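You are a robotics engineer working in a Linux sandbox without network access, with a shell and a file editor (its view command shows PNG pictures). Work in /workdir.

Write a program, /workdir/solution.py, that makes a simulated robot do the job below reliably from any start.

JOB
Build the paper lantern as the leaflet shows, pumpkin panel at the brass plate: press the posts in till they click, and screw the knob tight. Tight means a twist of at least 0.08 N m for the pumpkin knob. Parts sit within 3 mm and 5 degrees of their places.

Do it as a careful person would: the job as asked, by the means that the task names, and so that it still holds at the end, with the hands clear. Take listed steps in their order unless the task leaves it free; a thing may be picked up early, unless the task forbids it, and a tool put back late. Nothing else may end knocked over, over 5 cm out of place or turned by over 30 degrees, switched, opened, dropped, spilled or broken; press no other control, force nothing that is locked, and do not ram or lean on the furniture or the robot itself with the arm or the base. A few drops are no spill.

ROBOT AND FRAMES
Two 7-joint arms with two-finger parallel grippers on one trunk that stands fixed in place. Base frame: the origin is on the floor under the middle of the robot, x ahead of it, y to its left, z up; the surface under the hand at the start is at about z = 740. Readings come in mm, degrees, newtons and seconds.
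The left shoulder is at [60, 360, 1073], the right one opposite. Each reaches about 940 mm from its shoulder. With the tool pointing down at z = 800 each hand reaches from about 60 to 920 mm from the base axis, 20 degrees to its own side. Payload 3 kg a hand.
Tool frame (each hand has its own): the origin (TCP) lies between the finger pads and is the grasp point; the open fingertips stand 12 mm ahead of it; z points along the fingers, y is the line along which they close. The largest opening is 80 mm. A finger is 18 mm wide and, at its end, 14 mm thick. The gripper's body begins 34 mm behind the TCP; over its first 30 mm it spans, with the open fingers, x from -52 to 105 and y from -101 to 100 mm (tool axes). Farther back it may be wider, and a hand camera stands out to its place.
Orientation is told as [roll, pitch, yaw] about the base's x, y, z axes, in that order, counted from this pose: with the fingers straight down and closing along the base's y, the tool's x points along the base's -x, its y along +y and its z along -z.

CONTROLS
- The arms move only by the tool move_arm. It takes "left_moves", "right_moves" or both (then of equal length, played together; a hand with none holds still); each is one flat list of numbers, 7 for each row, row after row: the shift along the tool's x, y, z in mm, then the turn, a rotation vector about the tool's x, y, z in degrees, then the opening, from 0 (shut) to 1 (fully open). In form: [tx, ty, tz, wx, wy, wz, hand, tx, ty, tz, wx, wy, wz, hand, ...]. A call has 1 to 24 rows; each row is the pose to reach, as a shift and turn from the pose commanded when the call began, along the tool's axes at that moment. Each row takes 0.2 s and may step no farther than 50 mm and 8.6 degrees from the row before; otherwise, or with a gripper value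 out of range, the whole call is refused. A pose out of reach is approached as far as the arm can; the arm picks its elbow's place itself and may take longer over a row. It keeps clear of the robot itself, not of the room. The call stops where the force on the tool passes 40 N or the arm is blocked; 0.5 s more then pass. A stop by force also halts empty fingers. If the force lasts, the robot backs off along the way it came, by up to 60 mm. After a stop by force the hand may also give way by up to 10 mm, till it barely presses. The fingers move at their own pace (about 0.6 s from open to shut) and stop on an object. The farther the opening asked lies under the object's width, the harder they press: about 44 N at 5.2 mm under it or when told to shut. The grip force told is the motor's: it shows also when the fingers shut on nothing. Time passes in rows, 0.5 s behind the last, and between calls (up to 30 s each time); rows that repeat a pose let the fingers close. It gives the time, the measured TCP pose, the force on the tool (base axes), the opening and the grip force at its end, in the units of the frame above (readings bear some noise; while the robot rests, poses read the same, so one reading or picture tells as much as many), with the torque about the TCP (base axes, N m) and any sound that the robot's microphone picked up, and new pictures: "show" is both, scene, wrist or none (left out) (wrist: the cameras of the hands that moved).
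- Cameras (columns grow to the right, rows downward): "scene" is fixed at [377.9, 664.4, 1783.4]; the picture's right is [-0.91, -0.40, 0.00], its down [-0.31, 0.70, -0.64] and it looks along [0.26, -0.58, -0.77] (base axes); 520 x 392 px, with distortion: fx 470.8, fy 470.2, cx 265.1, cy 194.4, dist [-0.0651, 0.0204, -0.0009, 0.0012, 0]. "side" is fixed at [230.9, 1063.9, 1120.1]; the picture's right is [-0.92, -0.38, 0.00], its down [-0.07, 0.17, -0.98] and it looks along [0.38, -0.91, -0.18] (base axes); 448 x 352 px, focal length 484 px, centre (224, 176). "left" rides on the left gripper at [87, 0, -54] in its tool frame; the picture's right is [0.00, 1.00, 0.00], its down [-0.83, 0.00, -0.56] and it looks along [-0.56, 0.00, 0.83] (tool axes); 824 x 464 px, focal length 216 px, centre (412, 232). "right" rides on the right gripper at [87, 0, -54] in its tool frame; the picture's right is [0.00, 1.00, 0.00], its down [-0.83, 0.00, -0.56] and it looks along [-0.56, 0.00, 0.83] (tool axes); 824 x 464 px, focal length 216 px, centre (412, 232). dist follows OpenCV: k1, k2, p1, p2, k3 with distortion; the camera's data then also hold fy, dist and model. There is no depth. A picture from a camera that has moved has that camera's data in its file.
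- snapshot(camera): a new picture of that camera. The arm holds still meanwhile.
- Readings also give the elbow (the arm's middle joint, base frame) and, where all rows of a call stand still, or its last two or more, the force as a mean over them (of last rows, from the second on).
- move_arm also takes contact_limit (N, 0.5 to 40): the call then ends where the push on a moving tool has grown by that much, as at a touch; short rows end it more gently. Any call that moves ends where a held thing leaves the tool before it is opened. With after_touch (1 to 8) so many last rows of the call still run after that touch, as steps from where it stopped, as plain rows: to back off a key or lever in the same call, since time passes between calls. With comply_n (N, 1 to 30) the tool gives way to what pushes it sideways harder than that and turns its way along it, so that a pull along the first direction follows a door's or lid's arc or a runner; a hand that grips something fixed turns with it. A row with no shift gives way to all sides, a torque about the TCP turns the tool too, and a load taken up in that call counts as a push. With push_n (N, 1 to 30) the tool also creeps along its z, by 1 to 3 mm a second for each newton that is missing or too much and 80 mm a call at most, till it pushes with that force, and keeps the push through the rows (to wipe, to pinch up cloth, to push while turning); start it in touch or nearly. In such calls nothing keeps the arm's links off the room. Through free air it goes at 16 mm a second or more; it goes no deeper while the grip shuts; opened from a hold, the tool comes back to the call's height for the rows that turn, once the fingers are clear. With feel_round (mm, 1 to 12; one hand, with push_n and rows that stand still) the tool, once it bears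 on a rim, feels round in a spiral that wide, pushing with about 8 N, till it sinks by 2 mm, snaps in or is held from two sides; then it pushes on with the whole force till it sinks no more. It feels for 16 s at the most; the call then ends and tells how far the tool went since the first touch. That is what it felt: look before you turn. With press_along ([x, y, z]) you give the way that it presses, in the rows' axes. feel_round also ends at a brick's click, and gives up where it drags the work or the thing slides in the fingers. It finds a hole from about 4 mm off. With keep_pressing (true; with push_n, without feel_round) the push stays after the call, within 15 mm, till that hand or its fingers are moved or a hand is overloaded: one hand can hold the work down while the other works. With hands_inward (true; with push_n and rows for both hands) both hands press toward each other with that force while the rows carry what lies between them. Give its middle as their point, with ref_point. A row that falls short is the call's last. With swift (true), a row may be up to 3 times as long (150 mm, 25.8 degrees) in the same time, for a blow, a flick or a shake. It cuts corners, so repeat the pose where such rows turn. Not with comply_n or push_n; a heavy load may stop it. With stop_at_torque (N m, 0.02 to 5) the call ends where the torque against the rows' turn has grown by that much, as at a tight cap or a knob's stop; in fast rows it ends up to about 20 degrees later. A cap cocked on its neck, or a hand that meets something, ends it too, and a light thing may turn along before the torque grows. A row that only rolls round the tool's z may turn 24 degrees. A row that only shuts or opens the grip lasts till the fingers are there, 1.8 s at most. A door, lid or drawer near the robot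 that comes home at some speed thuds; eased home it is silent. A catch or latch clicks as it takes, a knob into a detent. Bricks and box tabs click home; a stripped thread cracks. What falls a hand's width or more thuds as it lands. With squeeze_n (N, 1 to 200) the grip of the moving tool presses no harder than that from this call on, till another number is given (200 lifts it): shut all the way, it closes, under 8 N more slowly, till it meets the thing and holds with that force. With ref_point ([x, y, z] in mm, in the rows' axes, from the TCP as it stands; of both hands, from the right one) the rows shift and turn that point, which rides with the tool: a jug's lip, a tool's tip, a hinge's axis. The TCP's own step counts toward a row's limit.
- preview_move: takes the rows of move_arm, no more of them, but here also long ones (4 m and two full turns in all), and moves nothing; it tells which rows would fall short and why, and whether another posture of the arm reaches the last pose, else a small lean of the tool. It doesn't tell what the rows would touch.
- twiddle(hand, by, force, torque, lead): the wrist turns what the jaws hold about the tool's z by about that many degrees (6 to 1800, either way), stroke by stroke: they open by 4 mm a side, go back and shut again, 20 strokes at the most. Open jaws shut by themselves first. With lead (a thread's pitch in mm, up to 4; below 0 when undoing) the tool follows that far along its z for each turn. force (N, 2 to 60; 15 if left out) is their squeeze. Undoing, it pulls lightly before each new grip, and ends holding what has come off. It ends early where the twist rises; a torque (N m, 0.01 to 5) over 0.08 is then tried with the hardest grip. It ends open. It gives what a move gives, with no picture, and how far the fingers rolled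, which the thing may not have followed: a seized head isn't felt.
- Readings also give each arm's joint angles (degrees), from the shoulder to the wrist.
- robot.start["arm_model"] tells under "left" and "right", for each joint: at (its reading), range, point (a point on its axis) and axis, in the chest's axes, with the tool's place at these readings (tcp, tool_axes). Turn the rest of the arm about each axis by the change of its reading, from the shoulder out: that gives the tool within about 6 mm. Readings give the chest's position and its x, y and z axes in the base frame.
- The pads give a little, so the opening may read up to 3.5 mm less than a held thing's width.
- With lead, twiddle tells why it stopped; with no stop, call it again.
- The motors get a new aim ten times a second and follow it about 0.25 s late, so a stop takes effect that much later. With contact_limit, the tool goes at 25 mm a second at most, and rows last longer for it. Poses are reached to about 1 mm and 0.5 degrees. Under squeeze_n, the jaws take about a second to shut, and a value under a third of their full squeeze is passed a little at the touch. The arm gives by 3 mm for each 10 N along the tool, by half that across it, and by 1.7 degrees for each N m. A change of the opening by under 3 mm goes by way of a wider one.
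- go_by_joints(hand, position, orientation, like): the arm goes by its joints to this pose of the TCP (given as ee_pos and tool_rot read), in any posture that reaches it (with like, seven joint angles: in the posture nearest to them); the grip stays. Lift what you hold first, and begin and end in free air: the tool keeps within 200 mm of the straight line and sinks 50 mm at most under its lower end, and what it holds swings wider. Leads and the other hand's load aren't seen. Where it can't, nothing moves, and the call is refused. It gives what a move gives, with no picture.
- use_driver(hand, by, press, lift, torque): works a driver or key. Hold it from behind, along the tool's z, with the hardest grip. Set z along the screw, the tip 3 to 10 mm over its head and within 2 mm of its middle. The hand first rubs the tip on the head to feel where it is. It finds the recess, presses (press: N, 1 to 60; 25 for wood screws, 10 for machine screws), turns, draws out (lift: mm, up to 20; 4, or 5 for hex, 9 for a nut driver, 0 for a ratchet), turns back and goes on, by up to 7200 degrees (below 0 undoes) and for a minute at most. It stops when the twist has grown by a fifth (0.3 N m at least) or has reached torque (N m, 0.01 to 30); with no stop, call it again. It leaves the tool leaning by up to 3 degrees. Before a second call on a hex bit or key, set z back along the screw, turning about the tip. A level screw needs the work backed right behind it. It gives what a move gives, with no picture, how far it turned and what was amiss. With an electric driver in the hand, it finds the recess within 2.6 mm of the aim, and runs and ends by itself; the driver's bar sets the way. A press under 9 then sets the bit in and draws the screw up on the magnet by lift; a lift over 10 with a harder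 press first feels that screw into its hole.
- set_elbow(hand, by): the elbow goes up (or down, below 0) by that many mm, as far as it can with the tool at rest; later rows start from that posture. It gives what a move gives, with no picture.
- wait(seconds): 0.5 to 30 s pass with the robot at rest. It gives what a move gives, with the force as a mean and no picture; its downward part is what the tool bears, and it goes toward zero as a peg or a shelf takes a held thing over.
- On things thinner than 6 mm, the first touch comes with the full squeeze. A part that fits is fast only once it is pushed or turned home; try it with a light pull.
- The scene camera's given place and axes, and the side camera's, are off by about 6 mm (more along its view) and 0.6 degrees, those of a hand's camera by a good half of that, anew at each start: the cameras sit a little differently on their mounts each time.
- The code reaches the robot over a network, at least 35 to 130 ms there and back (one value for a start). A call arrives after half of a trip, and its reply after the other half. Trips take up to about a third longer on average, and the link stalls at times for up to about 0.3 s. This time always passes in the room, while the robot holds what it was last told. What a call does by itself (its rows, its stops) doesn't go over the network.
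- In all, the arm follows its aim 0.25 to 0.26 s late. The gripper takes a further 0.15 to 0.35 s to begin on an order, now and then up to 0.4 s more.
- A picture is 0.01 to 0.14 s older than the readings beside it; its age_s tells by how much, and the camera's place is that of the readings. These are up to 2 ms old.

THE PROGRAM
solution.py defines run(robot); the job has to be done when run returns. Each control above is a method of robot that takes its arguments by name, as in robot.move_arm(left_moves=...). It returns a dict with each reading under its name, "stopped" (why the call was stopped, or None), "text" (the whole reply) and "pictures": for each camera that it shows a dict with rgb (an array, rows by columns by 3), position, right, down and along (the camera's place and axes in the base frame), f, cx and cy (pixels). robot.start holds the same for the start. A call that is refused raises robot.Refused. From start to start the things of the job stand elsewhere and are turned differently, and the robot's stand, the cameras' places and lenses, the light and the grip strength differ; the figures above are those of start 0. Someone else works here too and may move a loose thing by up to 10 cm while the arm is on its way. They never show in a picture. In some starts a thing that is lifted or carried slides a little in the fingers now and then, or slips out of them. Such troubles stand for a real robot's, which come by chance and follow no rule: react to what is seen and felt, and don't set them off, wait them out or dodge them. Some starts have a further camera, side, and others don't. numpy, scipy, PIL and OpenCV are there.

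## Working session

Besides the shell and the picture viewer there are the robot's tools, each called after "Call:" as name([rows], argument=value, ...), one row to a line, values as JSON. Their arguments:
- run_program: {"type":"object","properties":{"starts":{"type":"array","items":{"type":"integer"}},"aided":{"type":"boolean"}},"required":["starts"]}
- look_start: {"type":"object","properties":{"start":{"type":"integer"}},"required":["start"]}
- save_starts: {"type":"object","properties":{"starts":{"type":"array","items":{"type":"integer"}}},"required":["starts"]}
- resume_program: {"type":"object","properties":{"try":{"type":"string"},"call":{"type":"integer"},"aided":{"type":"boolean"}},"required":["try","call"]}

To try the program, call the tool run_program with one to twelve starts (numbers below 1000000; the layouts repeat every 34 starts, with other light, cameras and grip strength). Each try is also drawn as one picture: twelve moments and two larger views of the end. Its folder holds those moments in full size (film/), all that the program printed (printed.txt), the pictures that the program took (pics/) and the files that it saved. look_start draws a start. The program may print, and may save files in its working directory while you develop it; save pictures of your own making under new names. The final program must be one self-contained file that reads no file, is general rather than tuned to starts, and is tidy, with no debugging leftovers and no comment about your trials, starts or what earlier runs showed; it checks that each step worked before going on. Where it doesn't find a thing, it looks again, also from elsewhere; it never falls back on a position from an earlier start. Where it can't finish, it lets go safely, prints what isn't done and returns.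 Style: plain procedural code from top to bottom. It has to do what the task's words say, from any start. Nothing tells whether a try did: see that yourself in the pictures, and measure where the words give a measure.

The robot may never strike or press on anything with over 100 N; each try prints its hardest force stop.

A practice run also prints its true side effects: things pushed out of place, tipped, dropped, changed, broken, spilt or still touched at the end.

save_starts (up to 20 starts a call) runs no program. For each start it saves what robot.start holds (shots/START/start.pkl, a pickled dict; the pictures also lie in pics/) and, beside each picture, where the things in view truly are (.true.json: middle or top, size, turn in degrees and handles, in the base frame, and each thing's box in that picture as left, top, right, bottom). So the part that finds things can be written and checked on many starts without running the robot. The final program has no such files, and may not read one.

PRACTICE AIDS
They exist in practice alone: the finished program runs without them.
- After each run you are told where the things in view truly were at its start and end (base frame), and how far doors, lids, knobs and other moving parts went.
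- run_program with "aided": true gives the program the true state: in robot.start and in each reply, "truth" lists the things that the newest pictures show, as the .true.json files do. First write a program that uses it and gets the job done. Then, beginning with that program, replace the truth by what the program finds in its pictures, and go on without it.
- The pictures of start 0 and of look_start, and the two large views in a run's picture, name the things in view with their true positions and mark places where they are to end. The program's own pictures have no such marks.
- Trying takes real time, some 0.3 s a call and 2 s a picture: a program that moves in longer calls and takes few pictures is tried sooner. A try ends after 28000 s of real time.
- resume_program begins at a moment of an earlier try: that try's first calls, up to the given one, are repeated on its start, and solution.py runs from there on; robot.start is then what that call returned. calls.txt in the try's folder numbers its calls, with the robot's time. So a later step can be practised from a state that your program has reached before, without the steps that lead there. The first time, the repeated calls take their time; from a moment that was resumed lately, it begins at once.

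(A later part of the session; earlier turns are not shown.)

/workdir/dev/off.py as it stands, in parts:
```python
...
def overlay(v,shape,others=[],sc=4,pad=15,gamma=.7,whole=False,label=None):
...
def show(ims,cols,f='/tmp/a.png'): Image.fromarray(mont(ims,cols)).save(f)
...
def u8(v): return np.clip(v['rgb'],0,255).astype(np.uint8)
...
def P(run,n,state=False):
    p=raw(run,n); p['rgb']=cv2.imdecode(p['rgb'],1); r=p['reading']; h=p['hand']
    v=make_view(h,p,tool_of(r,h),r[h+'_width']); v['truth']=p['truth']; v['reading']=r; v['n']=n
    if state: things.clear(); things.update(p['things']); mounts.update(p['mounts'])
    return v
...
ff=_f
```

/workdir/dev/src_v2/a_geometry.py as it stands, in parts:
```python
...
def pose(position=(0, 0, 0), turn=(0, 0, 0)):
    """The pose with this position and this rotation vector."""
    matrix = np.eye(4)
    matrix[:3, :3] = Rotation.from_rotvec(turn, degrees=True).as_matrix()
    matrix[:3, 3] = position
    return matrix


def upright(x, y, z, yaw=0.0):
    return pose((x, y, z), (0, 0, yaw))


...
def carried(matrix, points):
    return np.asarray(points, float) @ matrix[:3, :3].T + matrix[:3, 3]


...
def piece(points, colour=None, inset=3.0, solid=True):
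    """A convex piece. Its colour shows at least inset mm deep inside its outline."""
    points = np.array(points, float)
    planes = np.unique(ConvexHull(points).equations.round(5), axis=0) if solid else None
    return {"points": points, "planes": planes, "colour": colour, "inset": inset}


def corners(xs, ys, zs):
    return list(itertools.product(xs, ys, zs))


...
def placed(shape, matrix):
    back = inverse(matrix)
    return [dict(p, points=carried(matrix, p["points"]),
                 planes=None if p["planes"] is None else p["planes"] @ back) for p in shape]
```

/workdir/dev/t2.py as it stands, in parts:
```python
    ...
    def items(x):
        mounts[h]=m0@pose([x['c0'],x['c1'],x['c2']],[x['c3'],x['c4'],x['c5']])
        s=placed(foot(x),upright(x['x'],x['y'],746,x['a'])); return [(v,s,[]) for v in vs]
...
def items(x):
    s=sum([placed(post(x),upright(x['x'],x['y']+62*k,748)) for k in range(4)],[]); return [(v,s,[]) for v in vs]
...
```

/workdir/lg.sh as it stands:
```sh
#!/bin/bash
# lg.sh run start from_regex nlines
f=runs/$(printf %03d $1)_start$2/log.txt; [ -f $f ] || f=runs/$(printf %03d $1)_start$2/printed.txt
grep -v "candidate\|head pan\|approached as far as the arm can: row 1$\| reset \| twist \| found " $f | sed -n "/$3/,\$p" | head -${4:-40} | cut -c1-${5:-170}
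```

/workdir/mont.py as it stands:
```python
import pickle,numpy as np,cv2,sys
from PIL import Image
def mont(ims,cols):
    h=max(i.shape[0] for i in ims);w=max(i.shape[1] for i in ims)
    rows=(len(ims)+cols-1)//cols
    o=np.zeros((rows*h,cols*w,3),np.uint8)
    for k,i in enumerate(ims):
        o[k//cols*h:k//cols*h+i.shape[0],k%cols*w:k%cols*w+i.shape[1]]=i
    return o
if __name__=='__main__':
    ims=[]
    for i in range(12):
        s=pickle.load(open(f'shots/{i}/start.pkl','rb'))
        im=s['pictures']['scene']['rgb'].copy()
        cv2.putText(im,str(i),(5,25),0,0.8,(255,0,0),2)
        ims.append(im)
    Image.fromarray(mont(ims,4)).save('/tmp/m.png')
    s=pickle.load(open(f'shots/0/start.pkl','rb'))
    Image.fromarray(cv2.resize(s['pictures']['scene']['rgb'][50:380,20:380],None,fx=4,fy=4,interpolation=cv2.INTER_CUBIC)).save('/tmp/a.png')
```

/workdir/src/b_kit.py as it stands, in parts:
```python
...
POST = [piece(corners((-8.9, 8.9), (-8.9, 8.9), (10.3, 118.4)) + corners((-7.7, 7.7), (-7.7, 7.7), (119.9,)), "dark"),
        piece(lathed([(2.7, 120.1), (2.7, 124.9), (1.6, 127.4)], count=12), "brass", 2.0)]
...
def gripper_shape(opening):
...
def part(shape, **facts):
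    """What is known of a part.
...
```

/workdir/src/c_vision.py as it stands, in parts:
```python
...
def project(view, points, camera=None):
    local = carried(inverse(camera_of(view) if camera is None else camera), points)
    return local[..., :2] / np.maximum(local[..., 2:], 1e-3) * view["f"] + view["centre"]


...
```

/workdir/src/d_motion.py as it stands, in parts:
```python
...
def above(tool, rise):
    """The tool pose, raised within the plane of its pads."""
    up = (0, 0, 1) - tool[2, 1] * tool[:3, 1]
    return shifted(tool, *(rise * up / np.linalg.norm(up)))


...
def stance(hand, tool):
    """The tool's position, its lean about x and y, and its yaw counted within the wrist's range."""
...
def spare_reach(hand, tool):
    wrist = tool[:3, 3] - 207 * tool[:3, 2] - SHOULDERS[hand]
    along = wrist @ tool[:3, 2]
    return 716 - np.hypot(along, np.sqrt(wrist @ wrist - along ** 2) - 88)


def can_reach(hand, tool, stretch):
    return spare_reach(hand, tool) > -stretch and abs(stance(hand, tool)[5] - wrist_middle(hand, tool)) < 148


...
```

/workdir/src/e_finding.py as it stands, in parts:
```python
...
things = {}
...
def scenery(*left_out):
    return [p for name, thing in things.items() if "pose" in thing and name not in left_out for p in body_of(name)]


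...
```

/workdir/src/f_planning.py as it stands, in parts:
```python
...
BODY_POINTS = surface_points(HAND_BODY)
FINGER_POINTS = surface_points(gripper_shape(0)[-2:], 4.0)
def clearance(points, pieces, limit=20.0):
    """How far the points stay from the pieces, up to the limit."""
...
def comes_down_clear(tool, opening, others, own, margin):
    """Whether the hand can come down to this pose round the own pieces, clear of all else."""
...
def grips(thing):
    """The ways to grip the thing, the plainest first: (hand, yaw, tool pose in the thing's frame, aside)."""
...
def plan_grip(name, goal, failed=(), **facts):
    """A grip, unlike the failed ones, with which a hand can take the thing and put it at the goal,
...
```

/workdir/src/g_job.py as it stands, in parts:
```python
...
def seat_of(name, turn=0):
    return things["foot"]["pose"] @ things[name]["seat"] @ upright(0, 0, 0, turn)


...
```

```bash
cd /workdir && cat src/g_job.py; cat dev/drop.py dev/e12.py dev/t22.py dev/t21.py
```

```text
# ---------------------------------------------------------------- handling

def raise_hand(hand, rise, step=10):
    move(hand, drawn_in(hand, above(aims[hand], rise)), step=step)


def approach(name, plan):
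    """Brings the open hand round the thing, measuring it on the way. False if it has moved."""
    thing, hand = things[name], plan["hand"]
    grip = plan["grip"] @ pose((0, plan["aside"], 0))
    planned = thing["pose"]
    top = max(p["points"][:, 2].max() for p in body_of(name)) - (planned @ grip)[2, 3]
    openings[hand] = plan["opening"]
    for rise in (max(top + 35, MAT_Z + 160 - (planned @ grip)[2, 3]), top + 22, 0):
        target = above(thing["pose"] @ grip, rise)
        if rise > top + 22:
            arrived = travel(hand, drawn_in(hand, target))
        else:
            arrived = move(hand, target, step=5, contact_limit=4)
        if not measure(name, look(hand)):
            note("GONE", name)
            if not thing["hand"]:
                find(name)
            return False
        moved = apart(thing["pose"], planned) > 8 or angle_between(planned, thing["pose"]) > 10
        if moved or not arrived:
            note("MOVED" if moved else "BLOCKED", name)
            return False
    return apart(thing["pose"] @ grip, tool_pose(hand)) < 2.5


def holds(name, hand):
    return abs(reading(hand, "width") - things[name]["width"]) < 2


def close_on(name, plan):
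    """Shuts the hand and notes how the thing lies in it. False if the width is not the thing's."""
    thing, hand = things[name], plan["hand"]
    slack = inverse(tool_pose(hand)) @ thing["pose"] @ plan["grip"]
    set_opening(hand, 0, squeeze_n=thing["squeeze"])
    note("closed", name, reading(hand, "width"), slack)
    if not holds(name, hand):
        note("WIDTH", name)
        set_opening(hand, plan["opening"])
        return False
    thing.update(hand=hand, taken_from=thing["pose"],
                 held=pose(slack[:3, 3] * (1, 0, 1), (0, turn_of(slack)[1], 0)) @ inverse(plan["grip"]))
    return True


def let_go(name, hand):
    thing = things[name]
    thing.update(hand=None, pose=tool_pose(hand) @ thing["held"])
    set_opening(hand, thing["opening"])
    raise_hand(hand, 45)


def pick(name, goal, **facts):
    """Takes the thing with a grip that suits the goal. Returns the plan, or None if there is no such grip."""
    tried = []
    for _ in range(7):
        plan = plan_grip(name, goal, tried[1:], **facts) or plan_grip(name, goal, **facts)
        if plan is None:
            return None
        if approach(name, plan) and close_on(name, plan):
            return plan
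        tried.append(plan)
        raise_hand(plan["hand"], 45)
    raise Stuck(f"the {name} can't be gripped")


def lift(name, hand):
    raise_hand(hand, 26, step=6)
    return holds(name, hand)


def carry(name, hand, where):
    """Takes the held thing to this pose. False if it is lost on the way."""
    travel(hand, drawn_in(hand, where @ inverse(things[name]["held"])))
    return holds(name, hand)


def measure_held(name, hand):
    """Measures how the thing lies in the hand. Where it fits badly there, it may have slid or swung,
    which the other hand's camera helps to tell from the side. Returns this hand's view."""
    thing, view = things[name], look(hand)
    tool, shape, others = view["tool"], placed(thing["shape"], thing["held"]), scenery(name)
    fine, rough = (0.5, 0.3, 0.7, 0.1, 0.3, 0.2), (0.7, 0.4, 1.5, 0.1, 0.7, 0.2)
    where, share = refine([view], shape, others, tool, fine, (3, 2, 1.5))
    note("held", name, inverse(tool) @ where, share)
    if share < 0.8:
        views = [view, look(OTHER[hand])]
        views[1]["fingers"] += view["fingers"]

        def merits(at):
            return np.array([edge_share(v, placed(shape, at), others) for v in views])

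        starts = [shifted(tool, z=-drop) @ pose(turn=(0, swing, 0)) for drop in range(32) for swing in thing["swings"]]
        starts.sort(key=lambda at: -merits(at).sum())
        slid = max((refine(views, shape, others, at, rough)[0] for at in starts[:5]), key=lambda at: merits(at).sum())
        gain = merits(slid) - merits(where)
        note("   loose", inverse(tool) @ slid, merits(where), merits(slid))
        if gain[0] > 0.15 and gain.sum() > 0.3:
            note("SLID", name, inverse(tool) @ slid)
            where = refine([view], shape, others, slid, fine, (3, 2, 1.5))[0]
    thing["held"] = inverse(tool) @ where @ thing["held"]
    thing["pose"] = tool @ thing["held"]
    return view


def recover(name, hand):
    """Looks for a thing that has left the hand. It may now lean, or lie on something."""
    thing = things[name]
    thing.update(hand=None, spread=np.where(kit()[name]["spread"], (5, 5, 10, 5, 5, 5), 0))
    note("LOST", name)
    set_opening(hand, thing["opening"])
    find(name)


def hand_over(name):
    """One hand takes a toppled part by its side and holds it out to the other, which takes it by
    its top. Returns the plan of the hand that had it last."""
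    thing = things[name]
    first = pick(name, None, **thing["side_grip"])
    if first is None:
        raise Stuck(f"no hand can take the {name} as it lies")
    giver = first["hand"]
    offer = things["mat"]["pose"] @ pointing_down(-100, 0, 230, 90 * MIRROR[giver], 45)
    if not (lift(name, giver) and carry(name, giver, offer @ thing["held"])):
        return first
    note("OFFER", name, tool_pose(giver), reading(giver, "joint angles"), reading(giver, "elbow"))
    thing.update(pose=tool_pose(giver) @ thing["held"], spread=(0.3, 4, 4, 3, 0.2, 0.3))
    things["giver"] = part(gripper_shape(thing["width"]), pose=tool_pose(giver))
    second = pick(name, seat_of(name), hands=(OTHER[giver],))
    del things["giver"]
    if second is None:
        raise Stuck(f"the {name} can't be handed over")
    note("TAKEN", name, reading(OTHER[giver], "ft_force"), reading(OTHER[giver], "joint angles"), reading(OTHER[giver], "elbow"))
    thing["taken_from"] = thing["first_pose"]
    set_opening(giver, thing["opening"])
    move(giver, aims[giver] @ pose((0, 0, -90)), step=15)
    return second


def put_down(name, hand, where):
    """Lowers the held thing at this pose until it bears, and lets go. False if it is lost on the way."""
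    if not carry(name, hand, shifted(where, z=25)):
        return False
    measure_held(name, hand)
    move(hand, shifted(where, z=22) @ inverse(things[name]["held"]))
    move(hand, shifted(where, z=-10) @ inverse(things[name]["held"]), step=2, contact_limit=3)
    let_go(name, hand)
    return True


def park(name, spot):
    """Moves a loose thing to a free place on the mat."""
    for goal in parking_spots(name, spot):
        plan = pick(name, goal, tilts=(0, 4, -4, 8, -8, 12, -12, 20, -20, 30, -30))
        if plan is not None:
            hand = plan["hand"]
            if not (lift(name, hand) and put_down(name, hand, goal @ upright(0, 0, 0, plan["turn"]))):
                recover(name, hand)
            elif not measure(name, look(hand)):
                find(name)
            return
    raise Stuck(f"the {name} is out of the hands' reach")


# ---------------------------------------------------------------- the leaflet's steps

STROKE = 168.0
TIGHT = 0.18


def set_foot():
    """Slides the foot, by its ring, to a spot where both hands can work on it."""
    foot = things["foot"]
    spot = choose_spot()
    note("spot", spot)
    for _ in range(5):
        for name in LOOSE:
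            if in_the_way(name, things[name]["pose"], spot):
                park(name, spot)
        if apart(foot["pose"], spot) < 4 and abs(yaw_of(inverse(spot) @ foot["pose"])) < 5:
            return
        start = foot["pose"]
        plan = pick("foot", spot)
        if plan is None:
            break
        hand = plan["hand"]
        if apart(foot["pose"], start) < 8:
            move(hand, spot @ inverse(foot["held"]), step=6, turn=4, contact_limit=12)
        let_go("foot", hand)
        foot["pose"] = upright(*foot["pose"][:2, 3], MAT_Z, yaw_of(foot["pose"]))
        if not measure("foot", look(hand)):
            find("foot")
    raise Stuck("the foot can't be brought within reach")


def seat_of(name, turn=0):
    return things["foot"]["pose"] @ things[name]["seat"] @ upright(0, 0, 0, turn)


def above_seat(name, hand):
    return (tool_pose(hand) @ things[name]["held"])[2, 3] - seat_of(name)[2, 3]


def is_home(name, hand):
    return "snap" in link["sounds"] or above_seat(name, hand) < things[name]["leeway"]


def line_up(name, plan):
    """Brings the held part right over its seat, measuring both. False if the part is lost."""
    thing, hand = things[name], plan["hand"]
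    gaps = [125, 30] if name == "tea light" else [42, 10]
    for _ in range(6):
        if not carry(name, hand, shifted(seat_of(name, plan["turn"]), z=thing["depth"] + gaps[0])):
            return False
        aimed = seat_of(name, plan["turn"]) @ inverse(thing["held"])
        if not measure("foot", measure_held(name, hand)):
            note("GONE", "foot")
            find("foot")
        elif apart(aimed, seat_of(name, plan["turn"]) @ inverse(thing["held"])) < 5:
            gaps.pop(0)
            if not gaps:
                return True
    raise Stuck(f"the {name} can't be lined up with its seat")


def feel_for_grooves(hand):
    """Lets a panel that bears on the posts' tops feel round until it sinks."""
    downward = [float(v) for v in -aims[hand][2, :3]]
    command("move_arm", **{hand + "_moves": [0] * 14}, push_n=3, feel_round=3, press_along=downward)
    take_aim(hand)


def lower_in(name, plan, nudge):
    """Lowers the held part into its seat until it bears. A post that hasn't clicked is pressed on,
    and the knob is given its first turn."""
    thing, hand = things[name], plan["hand"]
    tool = shifted(seat_of(name, plan["turn"]) @ inverse(thing["held"]), *nudge)
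    move(hand, shifted(tool, z=thing["depth"] + 5))
    if name.endswith("panel"):
        if not move(hand, shifted(tool, z=thing["depth"] - 12), step=1.5, contact_limit=thing["push"]):
            feel_for_grooves(hand)
            note("felt", inverse(seat_of(name)) @ tool_pose(hand) @ thing["held"], reading(hand, "ft_force"))
        if above_seat(name, hand) > thing["depth"] - 7:
            return
        if not move(hand, shifted(tool, z=6), step=5, contact_limit=2 * thing["push"]):
            return
    move(hand, shifted(tool, z=-7), step=1, contact_limit=thing["push"])
    note("lowered", name, above_seat(name, hand), inverse(tool) @ tool_pose(hand), reading(hand, "ft_force"), reading(hand, "ft_torque"), link["sounds"])
    if name.startswith("post") and "snap" not in link["sounds"] and above_seat(name, hand) < 5:
        note("NOSNAP")
        move(hand, shifted(tool, z=-12), step=1, contact_limit=2 * thing["push"])
    if name == "knob" and above_seat(name, hand) < thing["depth"] + 2:
        move(hand, aims[hand] @ pose(turn=(0, 0, STROKE)), turn=8.4, push_n=3)
        take_aim(hand)
        note("started", above_seat(name, hand), tool_pose(hand))


def bring_home(name, plan):
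    """Puts the held part in its seat; after a miss it measures anew and aims a little to one side.
    False if the part is lost."""
    hand = plan["hand"]
    for nudge in [(0, 0), (0, 0), (0.9, 0), (-0.9, 0), (0, 0.9), (0, -0.9), (0, 0), (1, 1), (-1, -1), (1, -1), (-1, 1)]:
        if not line_up(name, plan):
            return False
        lower_in(name, plan, nudge)
        if not holds(name, hand):
            return False
        if not is_home(name, hand):
            measure_held(name, hand)
        if is_home(name, hand):
            return True
        note("MISS", name, round(above_seat(name, hand)))
        raise_hand(hand, things[name]["depth"] + 10 - above_seat(name, hand), step=5)
    raise Stuck(f"the {name} doesn't go in")


def resists(hand):
    """Twists on slowly. True if the twist grows well past what counts as tight."""
    for _ in range(8):
        play(hand, [aims[hand] @ pose(turn=(0, 0, 3))] * 8)
        note("twist", reading(hand, "ft_torque"), reading(hand, "ft_force"), reading(hand, "width"), tool_pose(hand))
        if reading(hand, "ft_torque")[2] > TIGHT:
            return True
    return False


def screw_tight(hand):
    """Runs the knob down its stud stroke by stroke, pressing so that the lantern doesn't turn along.
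    False if the knob is lost."""
    knob = things["knob"]
    rise = above_seat("knob", hand)
    knob.update(hand=None, pose=shifted(seat_of("knob"), z=rise))
    for _ in range(24):
        set_opening(hand, knob["opening"])
        yaw = wrist_middle(hand, aims[hand]) + STROKE / 2
        move(hand, aims[hand] @ pose(turn=(0, 0, stance(hand, aims[hand])[5] - yaw)), turn=20)
        view = look(hand)
        if not measure("foot", view):
            find("foot")
        knob["pose"] = shifted(seat_of("knob"), z=rise)
        note("knob seen", rise, inverse(seat_of("knob")) @ fit_edges("knob", [view], knob["pose"])[0])
        grip = pointing_down(*shifted(knob["pose"], z=knob["height"])[:3, 3], yaw)
        travel(hand, grip)
        set_opening(hand, 0, squeeze_n=knob["squeeze"])
        if not holds("knob", hand):
            return False
        move(hand, shifted(grip, z=-3))
        note("pressed", reading(hand, "ft_force"), reading(hand, "width"))
        if move(hand, aims[hand] @ pose(turn=(0, 0, STROKE)), turn=12, stop_at_torque=0.15):
            note("stroke", reading(hand, "ft_torque"), reading(hand, "ft_force"), tool_pose(hand), elbow_swing(hand))
            rise = max(0.0, rise - KNOB_PITCH * STROKE / 360)
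        else:
            note("stopped", reading(hand, "ft_torque"), reading(hand, "ft_force"), tool_pose(hand))
            move(hand, shifted(aims[hand], z=-4.5), step=1.5)
            if resists(hand):
                raise_hand(hand, 4.5)
                return True
    raise Stuck("the knob doesn't get tight")


def sits(name, hand):
    """Looks whether the part sits in its seat, from another side if need be."""
    thing = things[name]
    thing["pose"] = seat_of(name)
    _, _, z, _, _, yaw = stance(hand, aims[hand])
    for yaw in (yaw, wrist_middle(hand, aims[hand]) - 45, wrist_middle(hand, aims[hand]) + 45):
        view = look_from(hand, pointing_down(*things["foot"]["pose"][:2, 3], max(z, MAT_Z + 185), yaw))
        measure("foot", view)
        thing["pose"] = seat_of(name)
        where, share = refine([view], thing["shape"], scenery(name), seat_of(name), (2, 2, 2, 0.5, 0.5, 1))
        note("sits", name, inverse(seat_of(name)) @ where, share)
        if share > 0.55 and np.linalg.norm((where - seat_of(name))[:3, 3]) < 2.2:
            return True
        note("UNSEEN", name)
    if share > 0.55:
        thing["pose"] = where
    else:
        find(name)
    return False


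def fit(name):
    """Fetches the part and fits it to the lantern."""
    thing = things[name]
    for _ in range(5):
        plan = pick(name, seat_of(name))
        if plan is None and name in LOOSE:
            park(name, things["foot"]["pose"])
            continue
        plan = plan or hand_over(name)
        hand, link["sounds"] = plan["hand"], ""
        if name == "knob":
            plan["turn"] = wrist_middle(hand, seat_of(name)) + STROKE / 2 - yaw_of(seat_of(name) @ plan["grip"] @ DOWN)
        if not (lift(name, hand) and bring_home(name, plan) and (name != "knob" or screw_tight(hand))):
            recover(name, hand)
            continue
        let_go(name, hand)
        if sits(name, hand):
            things["foot"]["shape"] = things["foot"]["shape"] + placed(things.pop(name)["shape"], thing["seat"])
            if name == "roof":
                things["foot"]["spread"] = (5, 5, 1, 0, 0, 5)
            return
    raise Stuck(f"the {name} can't be fitted")


def clear_hands():
    """Puts back whatever a hand still holds, and takes both hands away."""
    for name, thing in things.items():
        if thing["hand"]:
            put_down(name, thing["hand"], thing["taken_from"])
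    for hand in SHOULDERS:
        if openings[hand] == 0:
            set_opening(hand, 50)
            raise_hand(hand, 45)
        rest(hand)


def run(robot):
    link.update(robot=robot, reply=robot.start)
    things.clear()
    for hand in SHOULDERS:
        take_aim(hand)
        openings[hand] = 80
    to_do = list(kit())
    try:
        survey()
        while to_do:
            if to_do[0] == "foot":
                set_foot()
            else:
                fit(to_do[0])
            to_do.pop(0)
        print("The lantern is built, and its knob is tight.")
    except (Stuck, robot.Refused) as reason:
        print(f"Stopped: {reason}. Not done: {', '.join(to_do)}.")
    clear_hands()

_rng = np.random.default_rng()
_drop = {"armed": None}
_play = play
def play(hand, poses, **options):
    if _drop["armed"] and len(poses) > 4:
        k = int(_rng.integers(2, max(4, int(0.8 * len(poses))))); k = min(k, 15); name = _drop["armed"]; _drop["armed"] = None
        part = poses[:k + 5]
        steps = [inverse(aims[hand]) @ p for p in part]
        rows = [float(v) for i, s in enumerate(steps) for v in (*s[:3, 3], *turn_of(s), 0 if i < k else (things[name]["width"] + 10) / 80)]
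        command("move_arm", **{hand + "_moves": rows}); take_aim(hand)
        set_opening(hand, things[name]["width"] + 10)
        note("DROPPED", name, k, len(poses), tool_pose(hand))
        return False
    return _play(hand, poses, **options)

_drops = {}
_lift, _carry = lift, carry
def lift(name, hand):
    if name in _todrop and "giver" not in things:
        _todrop.remove(name); _drop["next"] = name
    return _lift(name, hand)
def carry(name, hand, where):
    if _drop.get("next") == name:
        _drop["next"] = None; _drop["armed"] = name
        rest_ = _drop.pop("armed"); _drop["armed"] = None; rest(OTHER[hand]); _drop["armed"] = rest_
    return _carry(name, hand, where)
_todrop = ["post 1", "post 2", "post 3", "post 4"]
_fit = fit
def fit(name):
    if name == "tea light": raise Stuck("end of the experiment")
    _fit(name)
import off
from off import *
import re,time
TEN=piece(corners((-5.8,5.8),(-5.8,5.8),(1.5,10.3))+corners((-4.5,4.5),(-4.5,4.5),(0,)),"dark",0)
def case(run,s,which=0,tenon=False):
    L_=open(f'/workdir/runs/{run:03d}_start{s}/log.txt').read()
    ms=re.findall(r'p(\d+) closer (post \d|\w+ panel|roof|knob|tea light)',L_); ms=sorted(set((int(a),b) for a,b in ms)); n,name=ms[which]
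    views=[P((run,s),k,state=True) for k in range(n-17,n+1)]
    off.views_round=lambda h,w: views[14:]
    if tenon and 'post' in name: things[name]['shape']=POST[:2]+[TEN]
    t=time.time(); w=look_closer(name,views[:14]); print('   ',run,s,'time',round(time.time()-t))
    return views,w,name
if __name__=='__main__':
    ims=[]
    for s in (0,3,5,10):
        views,w,name=case(23,s,0,int(sys.argv[1]))
        if w is not None: ims+=[overlay(v,placed(things[name]['shape'],w),scenery(name),sc=380,pad=25) for v in views[14:]]
    show(ims,4,f'/tmp/a{sys.argv[1]}.png')
import off
from off import *
import re,glob
out=[]
off.note=lambda *a: out.append(" ".join(ff(x) for x in a))
same=diff=0
for d in sorted(glob.glob('/workdir/runs/019_*')):
    s=int(d.split('start')[1]); L_=open(d+'/log.txt').read()
    for m in re.finditer(r'p(\d+) plan (foot|post \d|tea light|\w+ panel|roof|knob) (\w+) (-?\d+) (\[.*?\]) (-?\d+) (-?\d+) ([\d.]+)',L_):
        name=m[2]
        try: p=raw((19,s),int(m[1])+1)
        except Exception: continue
        things.clear(); things.update(p['things'])
        for k,t in things.items():
            t.setdefault('hand',None); t.setdefault('depth',0)
        if name not in things or 'pose' not in things[name]: continue
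        goal=choose_spot() if name=='foot' else seat_of(name)
        out.clear(); r=plan_grip(name,goal)
        new=out[-1] if out else None
        old=f'{m[3]} {m[4]}'
        if new and f' {old} ' in new and new.split(']')[1].split()[:3]==[m[6],m[7],m[8]]: same+=1
        else: diff+=1; print(s,name,old,m[5],m[6],m[7],m[8],'->',new and new[:110])
print(same,diff)
```

```bash
cd /workdir && ./lg.sh 23 3 "DROPPED" 60 200
```

```text
160s c98 p26 DROPPED post 1 4 8 <721.1 -115.9 997.3|-0.2 171.9 0.2>
160s c98 p26 LOST post 1
269s c166 p44 closer post 1 <783.2 -56.5 753.4|-71.3 -104.5 126.5> 0.62 0.30 [-0.55 -0.83  0.  ] [0.17 0.09 0.21 0.19]
269s c166 p44 closer post 1 <787.0 -55.2 754.5|-86.7 25.9 -23.2> 0.58 0.85 [-0.03 -1.    0.01] [0.92 0.84 0.50 0.83]
269s c166 p44 plan post 1 right 90 [787.22 -55.33 761.55   1.3    1.41  58.65] 0 -90 9.00 [-0. -7. 60.]
281s c169 p45 measure post 1 <755.8 -104.0 754.3|-87.4 26.7 -23.2> 0.70 0.28
288s c172 p46 measure post 1 <755.6 -106.4 756.7|-87.9 25.0 -24.3> 0.71 0.42
289s c174 p47 measure post 1 <755.4 -106.7 756.0|-87.7 24.9 -24.5> 0.71 0.45
292s c175 p47 closed post 1 17.2 <0.3 0.3 1.2|0.4 -0.3 -0.1>
298s c178 p47 elbow right 41.90 [ 224.3 -369.8 1355.5]
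298s c179 p47 OFFER post 1 <607.3 -104.3 976.4|-101.2 100.4 41.6> [ -22.8   17.9   41.8  121.6   49.9   42.4 -111.6] [ 222.7 -371.9 1357.6]
303s c182 p48 held post 1 <0.0 -0.2 -0.7|-0.0 -0.2 0.2> 0.68
303s c183 p49    loose <0.0 -0.2 -0.7|-0.0 -0.3 0.2> [0.66 0.66] [0.66 0.66]
```

```bash
cd /workdir && for s in 0 5 10; do echo == $s; ./lg.sh 23 $s "DROPPED" 30 200; done
```

```text
== 0
129s c80 p21 DROPPED post 1 2 8 <752.2 6.0 1000.6|0.3 172.0 -0.2>
129s c80 p21 LOST post 1
228s c147 p39 closer post 1 <605.3 149.5 755.5|76.4 -76.7 -66.0> 0.64 0.57 [-0.02  0.99 -0.17] [0.28 0.18 0.25 0.29]
228s c147 p39 closer post 1 <607.8 149.4 755.9|-60.6 63.0 -73.8> 0.38 0.66 [-0.02 -0.98  0.18] [0.34 0.21 0.32 0.34]
228s c147 p39 plan post 1 left -90 [ 618.88  149.05  764.88    0.82   -9.55 -181.11] 0 90 9.00 [-0.  7. 45.]
240s c150 p40 measure post 1 <664.5 149.1 765.9|77.6 -75.1 -67.2> 0.30 0.33
240s c150 p40 GONE post 1
248s c153 p40 elbow left 52.83 [ -31.7  312.  1383.8]
344s c218 p58 closer post 1 <604.8 149.7 755.8|75.7 -76.8 -65.7> 0.63 0.54 [-0.01  0.99 -0.16] [0.27 0.18 0.26 0.29]
344s c218 p58 closer post 1 <605.6 149.7 755.9|62.8 60.9 73.3> 0.37 0.59 [0.01 0.98 0.17] [0.29 0.21 0.28 0.33]
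353s c219 p58 plan post 1 left -90 [ 618.46  149.36  765.13    0.19   -9.28 -181.17] 0 90 9.00 [-0.  7. 45.]
356s c222 p59 measure post 1 <664.0 149.0 765.8|76.6 -75.7 -66.7> 0.29 0.33
356s c222 p59 GONE post 1
== 5
139s c80 p21 DROPPED post 1 2 7 <753.7 -62.4 998.4|0.0 172.2 0.0>
139s c80 p21 LOST post 1
240s c146 p39 closer post 1 <605.4 98.8 755.8|76.5 -76.5 -65.0> 0.69 0.50 [-0.01  0.99 -0.17] [0.27 0.18 0.27 0.28]
240s c146 p39 closer post 1 <606.2 98.8 755.9|61.8 61.0 74.1> 0.43 0.57 [0.01 0.98 0.18] [0.30 0.20 0.27 0.32]
240s c146 p39 plan post 1 left -90 [ 619.     98.65  765.23    0.31   -9.73 -180.4 ] 0 90 9.00 [-0.  7. 45.]
252s c149 p40 measure post 1 <664.1 98.9 766.6|76.5 -75.0 -65.9> 0.39 0.34
252s c149 p40 GONE post 1
259s c152 p40 elbow left 56.50 [ -31.6  308.2 1384.5]
357s c217 p58 closer post 1 <604.9 98.7 755.8|76.9 -76.3 -65.3> 0.69 0.51 [-0.02  0.99 -0.17] [0.28 0.19 0.26 0.28]
357s c217 p58 closer post 1 <606.1 98.7 756.0|62.2 60.8 74.4> 0.43 0.58 [0.02 0.98 0.18] [0.30 0.20 0.27 0.32]
367s c218 p58 plan post 1 left -90 [ 618.48   98.49  765.22    0.82   -9.79 -180.34] 0 90 9.00 [-0.  7. 45.]
370s c221 p59 measure post 1 <663.3 99.3 766.6|78.7 -73.6 -67.9> 0.30 0.34
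370s c221 p59 GONE post 1
475s c289 p77 closer post 1 <604.3 98.7 755.6|-75.9 -76.4 63.6> 0.70 0.51 [ 0.01 -0.99 -0.17] [0.28 0.19 0.26 0.28]
475s c289 p77 closer post 1 <606.4 98.7 755.9|-60.8 62.0 -73.6> 0.43 0.60 [-0.01 -0.98  0.18] [0.30 0.20 0.27 0.32]
485s c290 p77 plan post 1 left 90 [ 617.9    98.55  765.      0.71   -9.69 -180.33] 0 -90 9.00 [-0. -7. 45.]
488s c292 p77 elbow left 58.59 [ 255.3  326.2 1328.4]
489s c294 p78 measure post 1 <662.8 99.1 766.3|-72.3 -77.5 62.0> 0.31 0.28
489s c294 p78 GONE post 1
497s c297 p78 elbow left 47.67 [ -34.7  317.2 1382. ]
597s c363 p96 closer post 1 <605.3 98.7 755.9|76.6 -76.4 -65.2> 0.70 0.52 [-0.01  0.99 -0.17] [0.28 0.19 0.26 0.29]
597s c363 p96 closer post 1 <606.7 98.7 756.1|62.0 61.0 74.2> 0.43 0.58 [0.01 0.98 0.18] [0.30 0.21 0.27 0.33]
607s c364 p96 plan post 1 right -90 [618.83  98.52 765.29   0.58  -9.69 179.63] 0 90 9.00 [-0.  7. 45.]
612s c366 p96 elbow left 70.22 [ -30.4  294.5 1378.3]
622s c372 p97 measure post 1 <663.6 98.9 766.6|78.6 -73.4 -68.1> 0.40 0.24
622s c372 p97 GONE post 1
719s c435 p115 closer post 1 <605.7 98.7 755.2|-75.7 -76.7 63.4> 0.67 0.52 [ 0.02 -0.99 -0.17] [0.29 0.19 0.27 0.29]
719s c435 p115 closer post 1 <606.1 98.7 755.3|-60.7 62.2 -73.3> 0.42 0.59 [-0.02 -0.98  0.18] [0.30 0.20 0.27 0.32]
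729s c436 p115 plan post 1 right 90 [619.27  98.47 764.68   1.07  -9.76 179.71] 0 -90 9.00 [-0. -7. 45.]
742s c443 p116 measure post 1 <664.9 99.1 766.0|-74.3 -77.0 63.2> 0.37 0.34
== 10
134s c80 p21 DROPPED post 1 6 9 <760.6 -47.8 1000.0|-0.3 171.8 -0.3>
134s c80 p21 LOST post 1
237s c148 p39 closer post 1 <749.1 -105.4 761.5|97.5 37.8 41.0> 0.55 0.47 [ 0.13  0.97 -0.2 ] [0.11 0.44 0.45 0.36]
237s c148 p39 closer post 1 <748.3 -104.2 760.5|47.0 -87.1 -109.5> 0.54 0.39 [-0.12  0.98  0.17] [0.06 0.21 0.21 0.27]
```

```bash
cd /workdir/dev && cat > t23.py <<'E'
import off
from off import *
v=P((23,3),48,state=True)
name='post 1'; th=things[name]
tool=v['tool']
print('tool',ff(tool),'held',ff(th['held']))
th['pose']=tool@th['held']; print('pose',ff(th['pose']), th['pose'][:3,2])
print({k:(ff(t['pose']) if 'pose' in t else None) for k,t in things.items()})
things['giver']=part(gripper_shape(th['width']),pose=tool)
th['hands']=('left',)
others=scenery(name)
for hand,yaw,grip,aside in grips(th):
    T=th['pose']@grip
    finger=FINGER_POINTS+(0,20,0); fingers,body=carried(T,np.vstack([finger,finger*(1,-1,1)])),carried(T,BODY_POINTS)
    G=seat_of(name)@upright(0,0,3,-yaw)@grip
    print(yaw,ff(stance(hand,T)),round(spare_reach(hand,T)),can_reach(hand,T,0),can_reach(hand,above(T,50),0),clearance(fingers,others),clearance(body,others), can_reach(hand,G,0))
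E
python t23.py
```

```text
tool <787.4 -54.1 789.9|87.8 -156.7 -0.0> held <60.2 0.0 8.4|69.5 -69.5 -69.2>
pose <755.9 -105.5 781.8|-87.5 24.8 -24.5> [ 0.52  0.85 -0.  ]
{'foot': '<675.7 -68.8 746.0|0.0 0.0 0.0>', 'post 1': '<755.9 -105.5 781.8|-87.5 24.8 -24.5>', 'post 2': '<640.7 111.3 748.0|-0.0 -0.0 0.2>', 'post 3': '<640.7 173.2 748.0|-0.1 -0.0 -0.3>', 'post 4': '<641.0 235.5 748.0|0.0 -0.0 0.1>', 'tea light': '<586.9 -219.4 745.4|-0.2 -0.2 -0.2>', 'acorn panel': '<794.9 -275.3 746.0|0.0 -0.1 0.8>', 'leaf panel': '<795.5 195.0 746.0|0.0 -0.2 -0.2>', 'bat panel': '<795.1 -405.4 746.0|0.0 0.0 0.2>', 'pumpkin panel': '<795.1 64.9 746.0|0.0 -0.1 -0.2>', 'roof': '<685.8 -497.0 745.8|0.0 0.1 -25.5>', 'knob': '<673.7 -293.1 746.8|0.0 0.0 0.0>', 'mat': '<707.5 -104.5 746.0|0.0 0.0 0.0>', 'stands': '<0.0 0.0 0.0|0.0 0.0 0.0>', 'leaflet': '<918.0 -151.0 740.0|0.0 0.0 0.0>'}
0 [807.09 -21.92 781.71 -76.71  47.01 -31.3 ] -127 False False 5.902242390589777 0.006221839941758844 False
180 [ 807.09  -21.92  781.71  -76.71   47.01 -211.3 ] -127 False False 5.902242390589777 -5.358556437294396 False
0 [807.09 -21.92 781.71 -82.53  35.89 -23.3 ] -97 False False 4.698354510644663 -1.480249221342774 True
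0 [807.09 -21.92 781.71 -69.4   57.21 -39.31] -157 False False 4.767940320517312 -1.4363358073783274 False
180 [ 807.09  -21.92  781.71  -69.4    57.21 -219.31] -157 False False 4.6983545106447195 -5.750005494139145 True
180 [ 807.09  -21.92  781.71  -82.53   35.89 -203.3 ] -97 False False 4.767940320517312 -2.7681843219891107 False
0 [807.09 -21.92 781.71 -86.71  24.05 -15.3 ] -69 False False 4.4185988046748434 -3.3096864005513 True
0 [807.09 -21.92 781.71 -60.74  66.29 -47.32] -186 False False 3.7188996199366784 -8.73309406250064 False
180 [ 807.09  -21.92  781.71  -60.74   66.29 -227.32] -186 False False 4.418598804674787 -8.73309406250064 True
180 [ 807.09  -21.92  781.71  -86.71   24.05 -195.3 ] -69 False False 3.7188996199366215 -5.194331268583838 False
0 [807.09 -21.92 781.71 -89.18  11.74  -7.3 ] -42 False True 2.7865819186853855 -8.013989759677997 True
180 [ 807.09  -21.92  781.71  -50.91   74.08 -235.33] -214 False False 2.7865819186854424 -22.50368274934896 True
```

```bash
cd /workdir/dev && sed -i 's/^tool=v\[.tool.\]/tool=pose((607.3,-104.3,976.4),(-101.2,100.4,41.6))/' t23.py && python t23.py | grep -v "^{"
```

```text
tool <607.3 -104.3 976.4|-101.2 100.4 41.6> held <60.2 0.0 8.4|69.5 -69.5 -69.2>
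pose <607.8 -140.9 927.8|-44.7 -0.4 0.2> [-0.01  0.7   0.71]
0 [607.   -71.94 997.45 -44.75  -0.49   0.21] 181 True True 5.902242390589663 18.303023969000606 False
180 [ 607.    -71.94  997.45  -44.75   -0.49 -179.79] 181 True True 5.902242390589777 18.303023969000606 False
0 [607.   -71.94 997.45 -44.39  -9.36   3.51] 201 True True 4.69835451064489 16.162910771130214 True
0 [607.   -71.94 997.45 -44.47   8.38  -3.09] 157 True True 4.767940320517596 16.272552947541953 False
180 [ 607.    -71.94  997.45  -44.47    8.38 -183.09] 157 True True 4.698354510644776 16.1629107711301 True
180 [ 607.    -71.94  997.45  -44.39   -9.36 -176.49] 201 True True 4.7679403205173685 16.162910771130214 False
0 [607.   -71.94 997.45 -43.4  -18.2    6.83] 217 True True 4.418598804675071 13.454463632145234 True
0 [607.   -71.94 997.45 -43.55  17.22  -6.41] 131 True True 3.718899619936792 13.512330336362425 False
180 [ 607.    -71.94  997.45  -43.55   17.22 -186.41] 131 True True 4.418598804675071 13.428575896048073 True
180 [ 607.    -71.94  997.45  -43.4   -18.2  -173.17] 217 True True 3.7188996199369058 13.512330336362538 False
0 [607.   -71.94 997.45 -41.76 -26.97  10.22] 229 True True 2.786581918685556 10.705136813930835 True
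180 [ 607.    -71.94  997.45  -41.99   26.   -189.79] 104 True True 2.786581918685556 10.705136813931063 True
```

```bash
cd /workdir/dev && cat >> t23.py <<'E'
print(plan_grip(name,seat_of(name),hands=('left',)))
for hand,yaw,grip,aside in grips(th):
    T=th['pose']@grip
    print(yaw,[comes_down_clear(T,40,others,placed(th['shape'],th['pose']),m) for m in (9,4,2)],[[can_reach(hand,above(seat_of(name)@upright(0,0,3,t)@grip,u),0) for u in (0,40)]+[comes_down_clear(seat_of(name)@upright(0,0,3,t)@grip,40,others,placed(th['shape'],seat_of(name)@upright(0,0,3,t)),2)] for t in (-yaw,90-yaw)])
E
python t23.py | tail -14; tail -5 ../runs/023_start3/printed.txt
```

```text
180 [ 607.    -71.94  997.45  -41.99   26.   -189.79] 104 True True 2.786581918685556 10.705136813931063 True
None
0 [False, True, True] [[np.False_, np.False_, False], [np.False_, np.False_, False]]
180 [False, True, True] [[np.False_, np.False_, False], [np.False_, np.False_, False]]
0 [False, True, True] [[np.True_, np.True_, False], [np.False_, np.False_, False]]
0 [False, True, True] [[np.False_, np.False_, False], [np.False_, np.False_, False]]
180 [False, True, True] [[np.True_, np.True_, False], [np.False_, np.False_, False]]
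180 [False, True, True] [[np.False_, np.False_, False], [np.False_, np.False_, False]]
0 [False, True, True] [[np.True_, np.True_, False], [np.False_, np.False_, False]]
0 [False, False, True] [[np.False_, np.False_, False], [np.False_, np.False_, False]]
180 [False, True, True] [[np.True_, np.True_, False], [np.False_, np.False_, False]]
180 [False, False, True] [[np.False_, np.False_, False], [np.False_, np.False_, False]]
0 [False, False, True] [[np.True_, np.True_, False], [np.False_, np.False_, False]]
180 [False, False, True] [[np.True_, np.True_, False], [np.False_, np.False_, False]]
Stopped: the post 1 can't be handed over. Not done: post 1, post 2, post 3, post 4, tea light, acorn panel, leaf panel, bat panel, pumpkin panel, roof, knob.
c98 p26 DROPPED post 1; c98 p26 LOST post 1; c179 p47 OFFER post 1
real 414 cpu 54 calls 189
```

```bash
cd /workdir/dev && cat > t24.py <<'E'
import off
from off import *
TEN=piece(corners((-5.8,5.8),(-5.8,5.8),(1.5,10.3))+corners((-4.5,4.5),(-4.5,4.5),(0,)),"dark",0)
vs=[P((23,10),k,state=True) for k in range(36,40)]
w=pose((749.1,-105.4,761.5),(97.5,37.8,41.0))@pose((0,0,-60))
show([overlay(v,placed(POST+[TEN],w),scenery('post 1'),sc=480,pad=45) for v in vs],2)
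E
python t24.py
```

```text
(no output)
```

View /tmp/a.png

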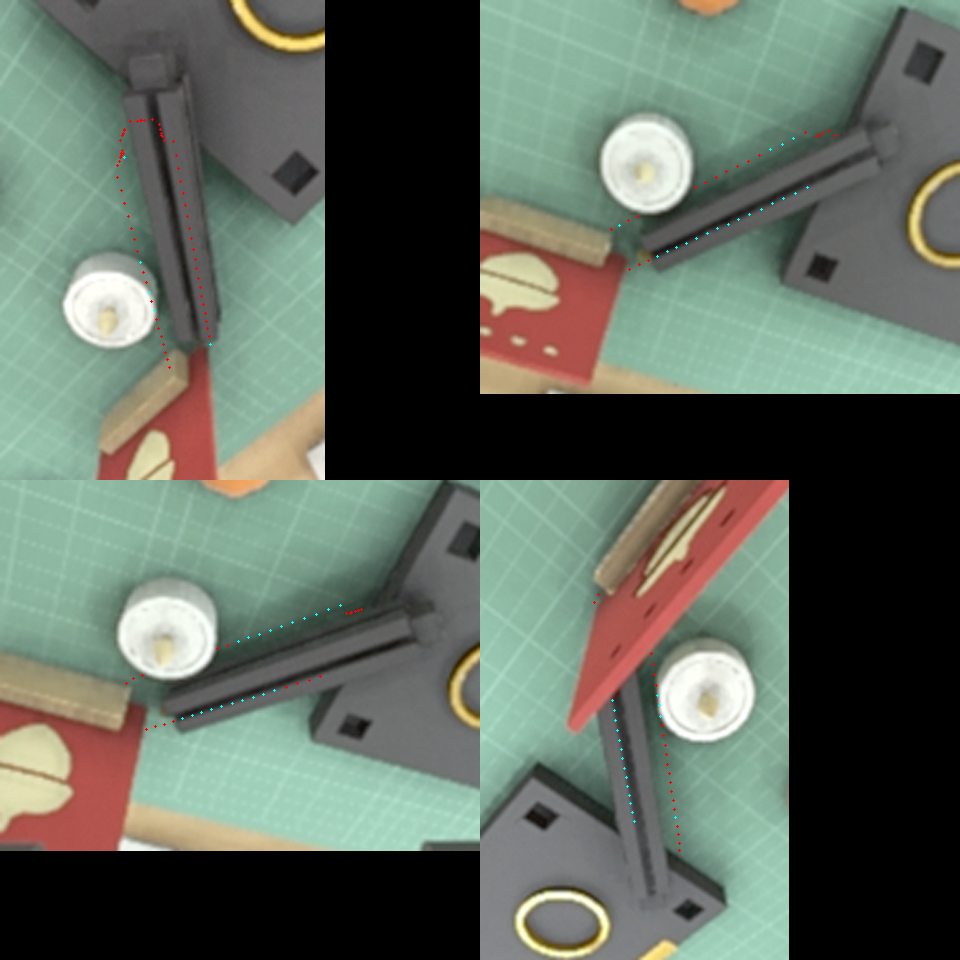

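```bash
cd /workdir/dev && cat > t24.py <<'E'
import off
from off import *
vs=[P((23,10),k,state=True) for k in range(36,40)]
ims=[]
for v in vs:
    c=project(v,np.array([[740,-88,765.]]))[0].astype(int); x0,y0=np.maximum(c-(100,100),0)
    a=u8(v)[y0:y0+200,x0:x0+200]; m=np.zeros_like(a); m[...,0]=255*v['masks']['dark'][y0:y0+200,x0:x0+200]; m[...,1]=160*v['masks']['mat'][y0:y0+200,x0:x0+200]; m[...,2]=255*v['masks']['brass'][y0:y0+200,x0:x0+200]
    ims+= [cv2.resize(np.hstack([a,m]),None,fx=1.6,fy=1.6,interpolation=cv2.INTER_NEAREST)]
show(ims,2)
E
python t24.py
```

```text
(no output)
```

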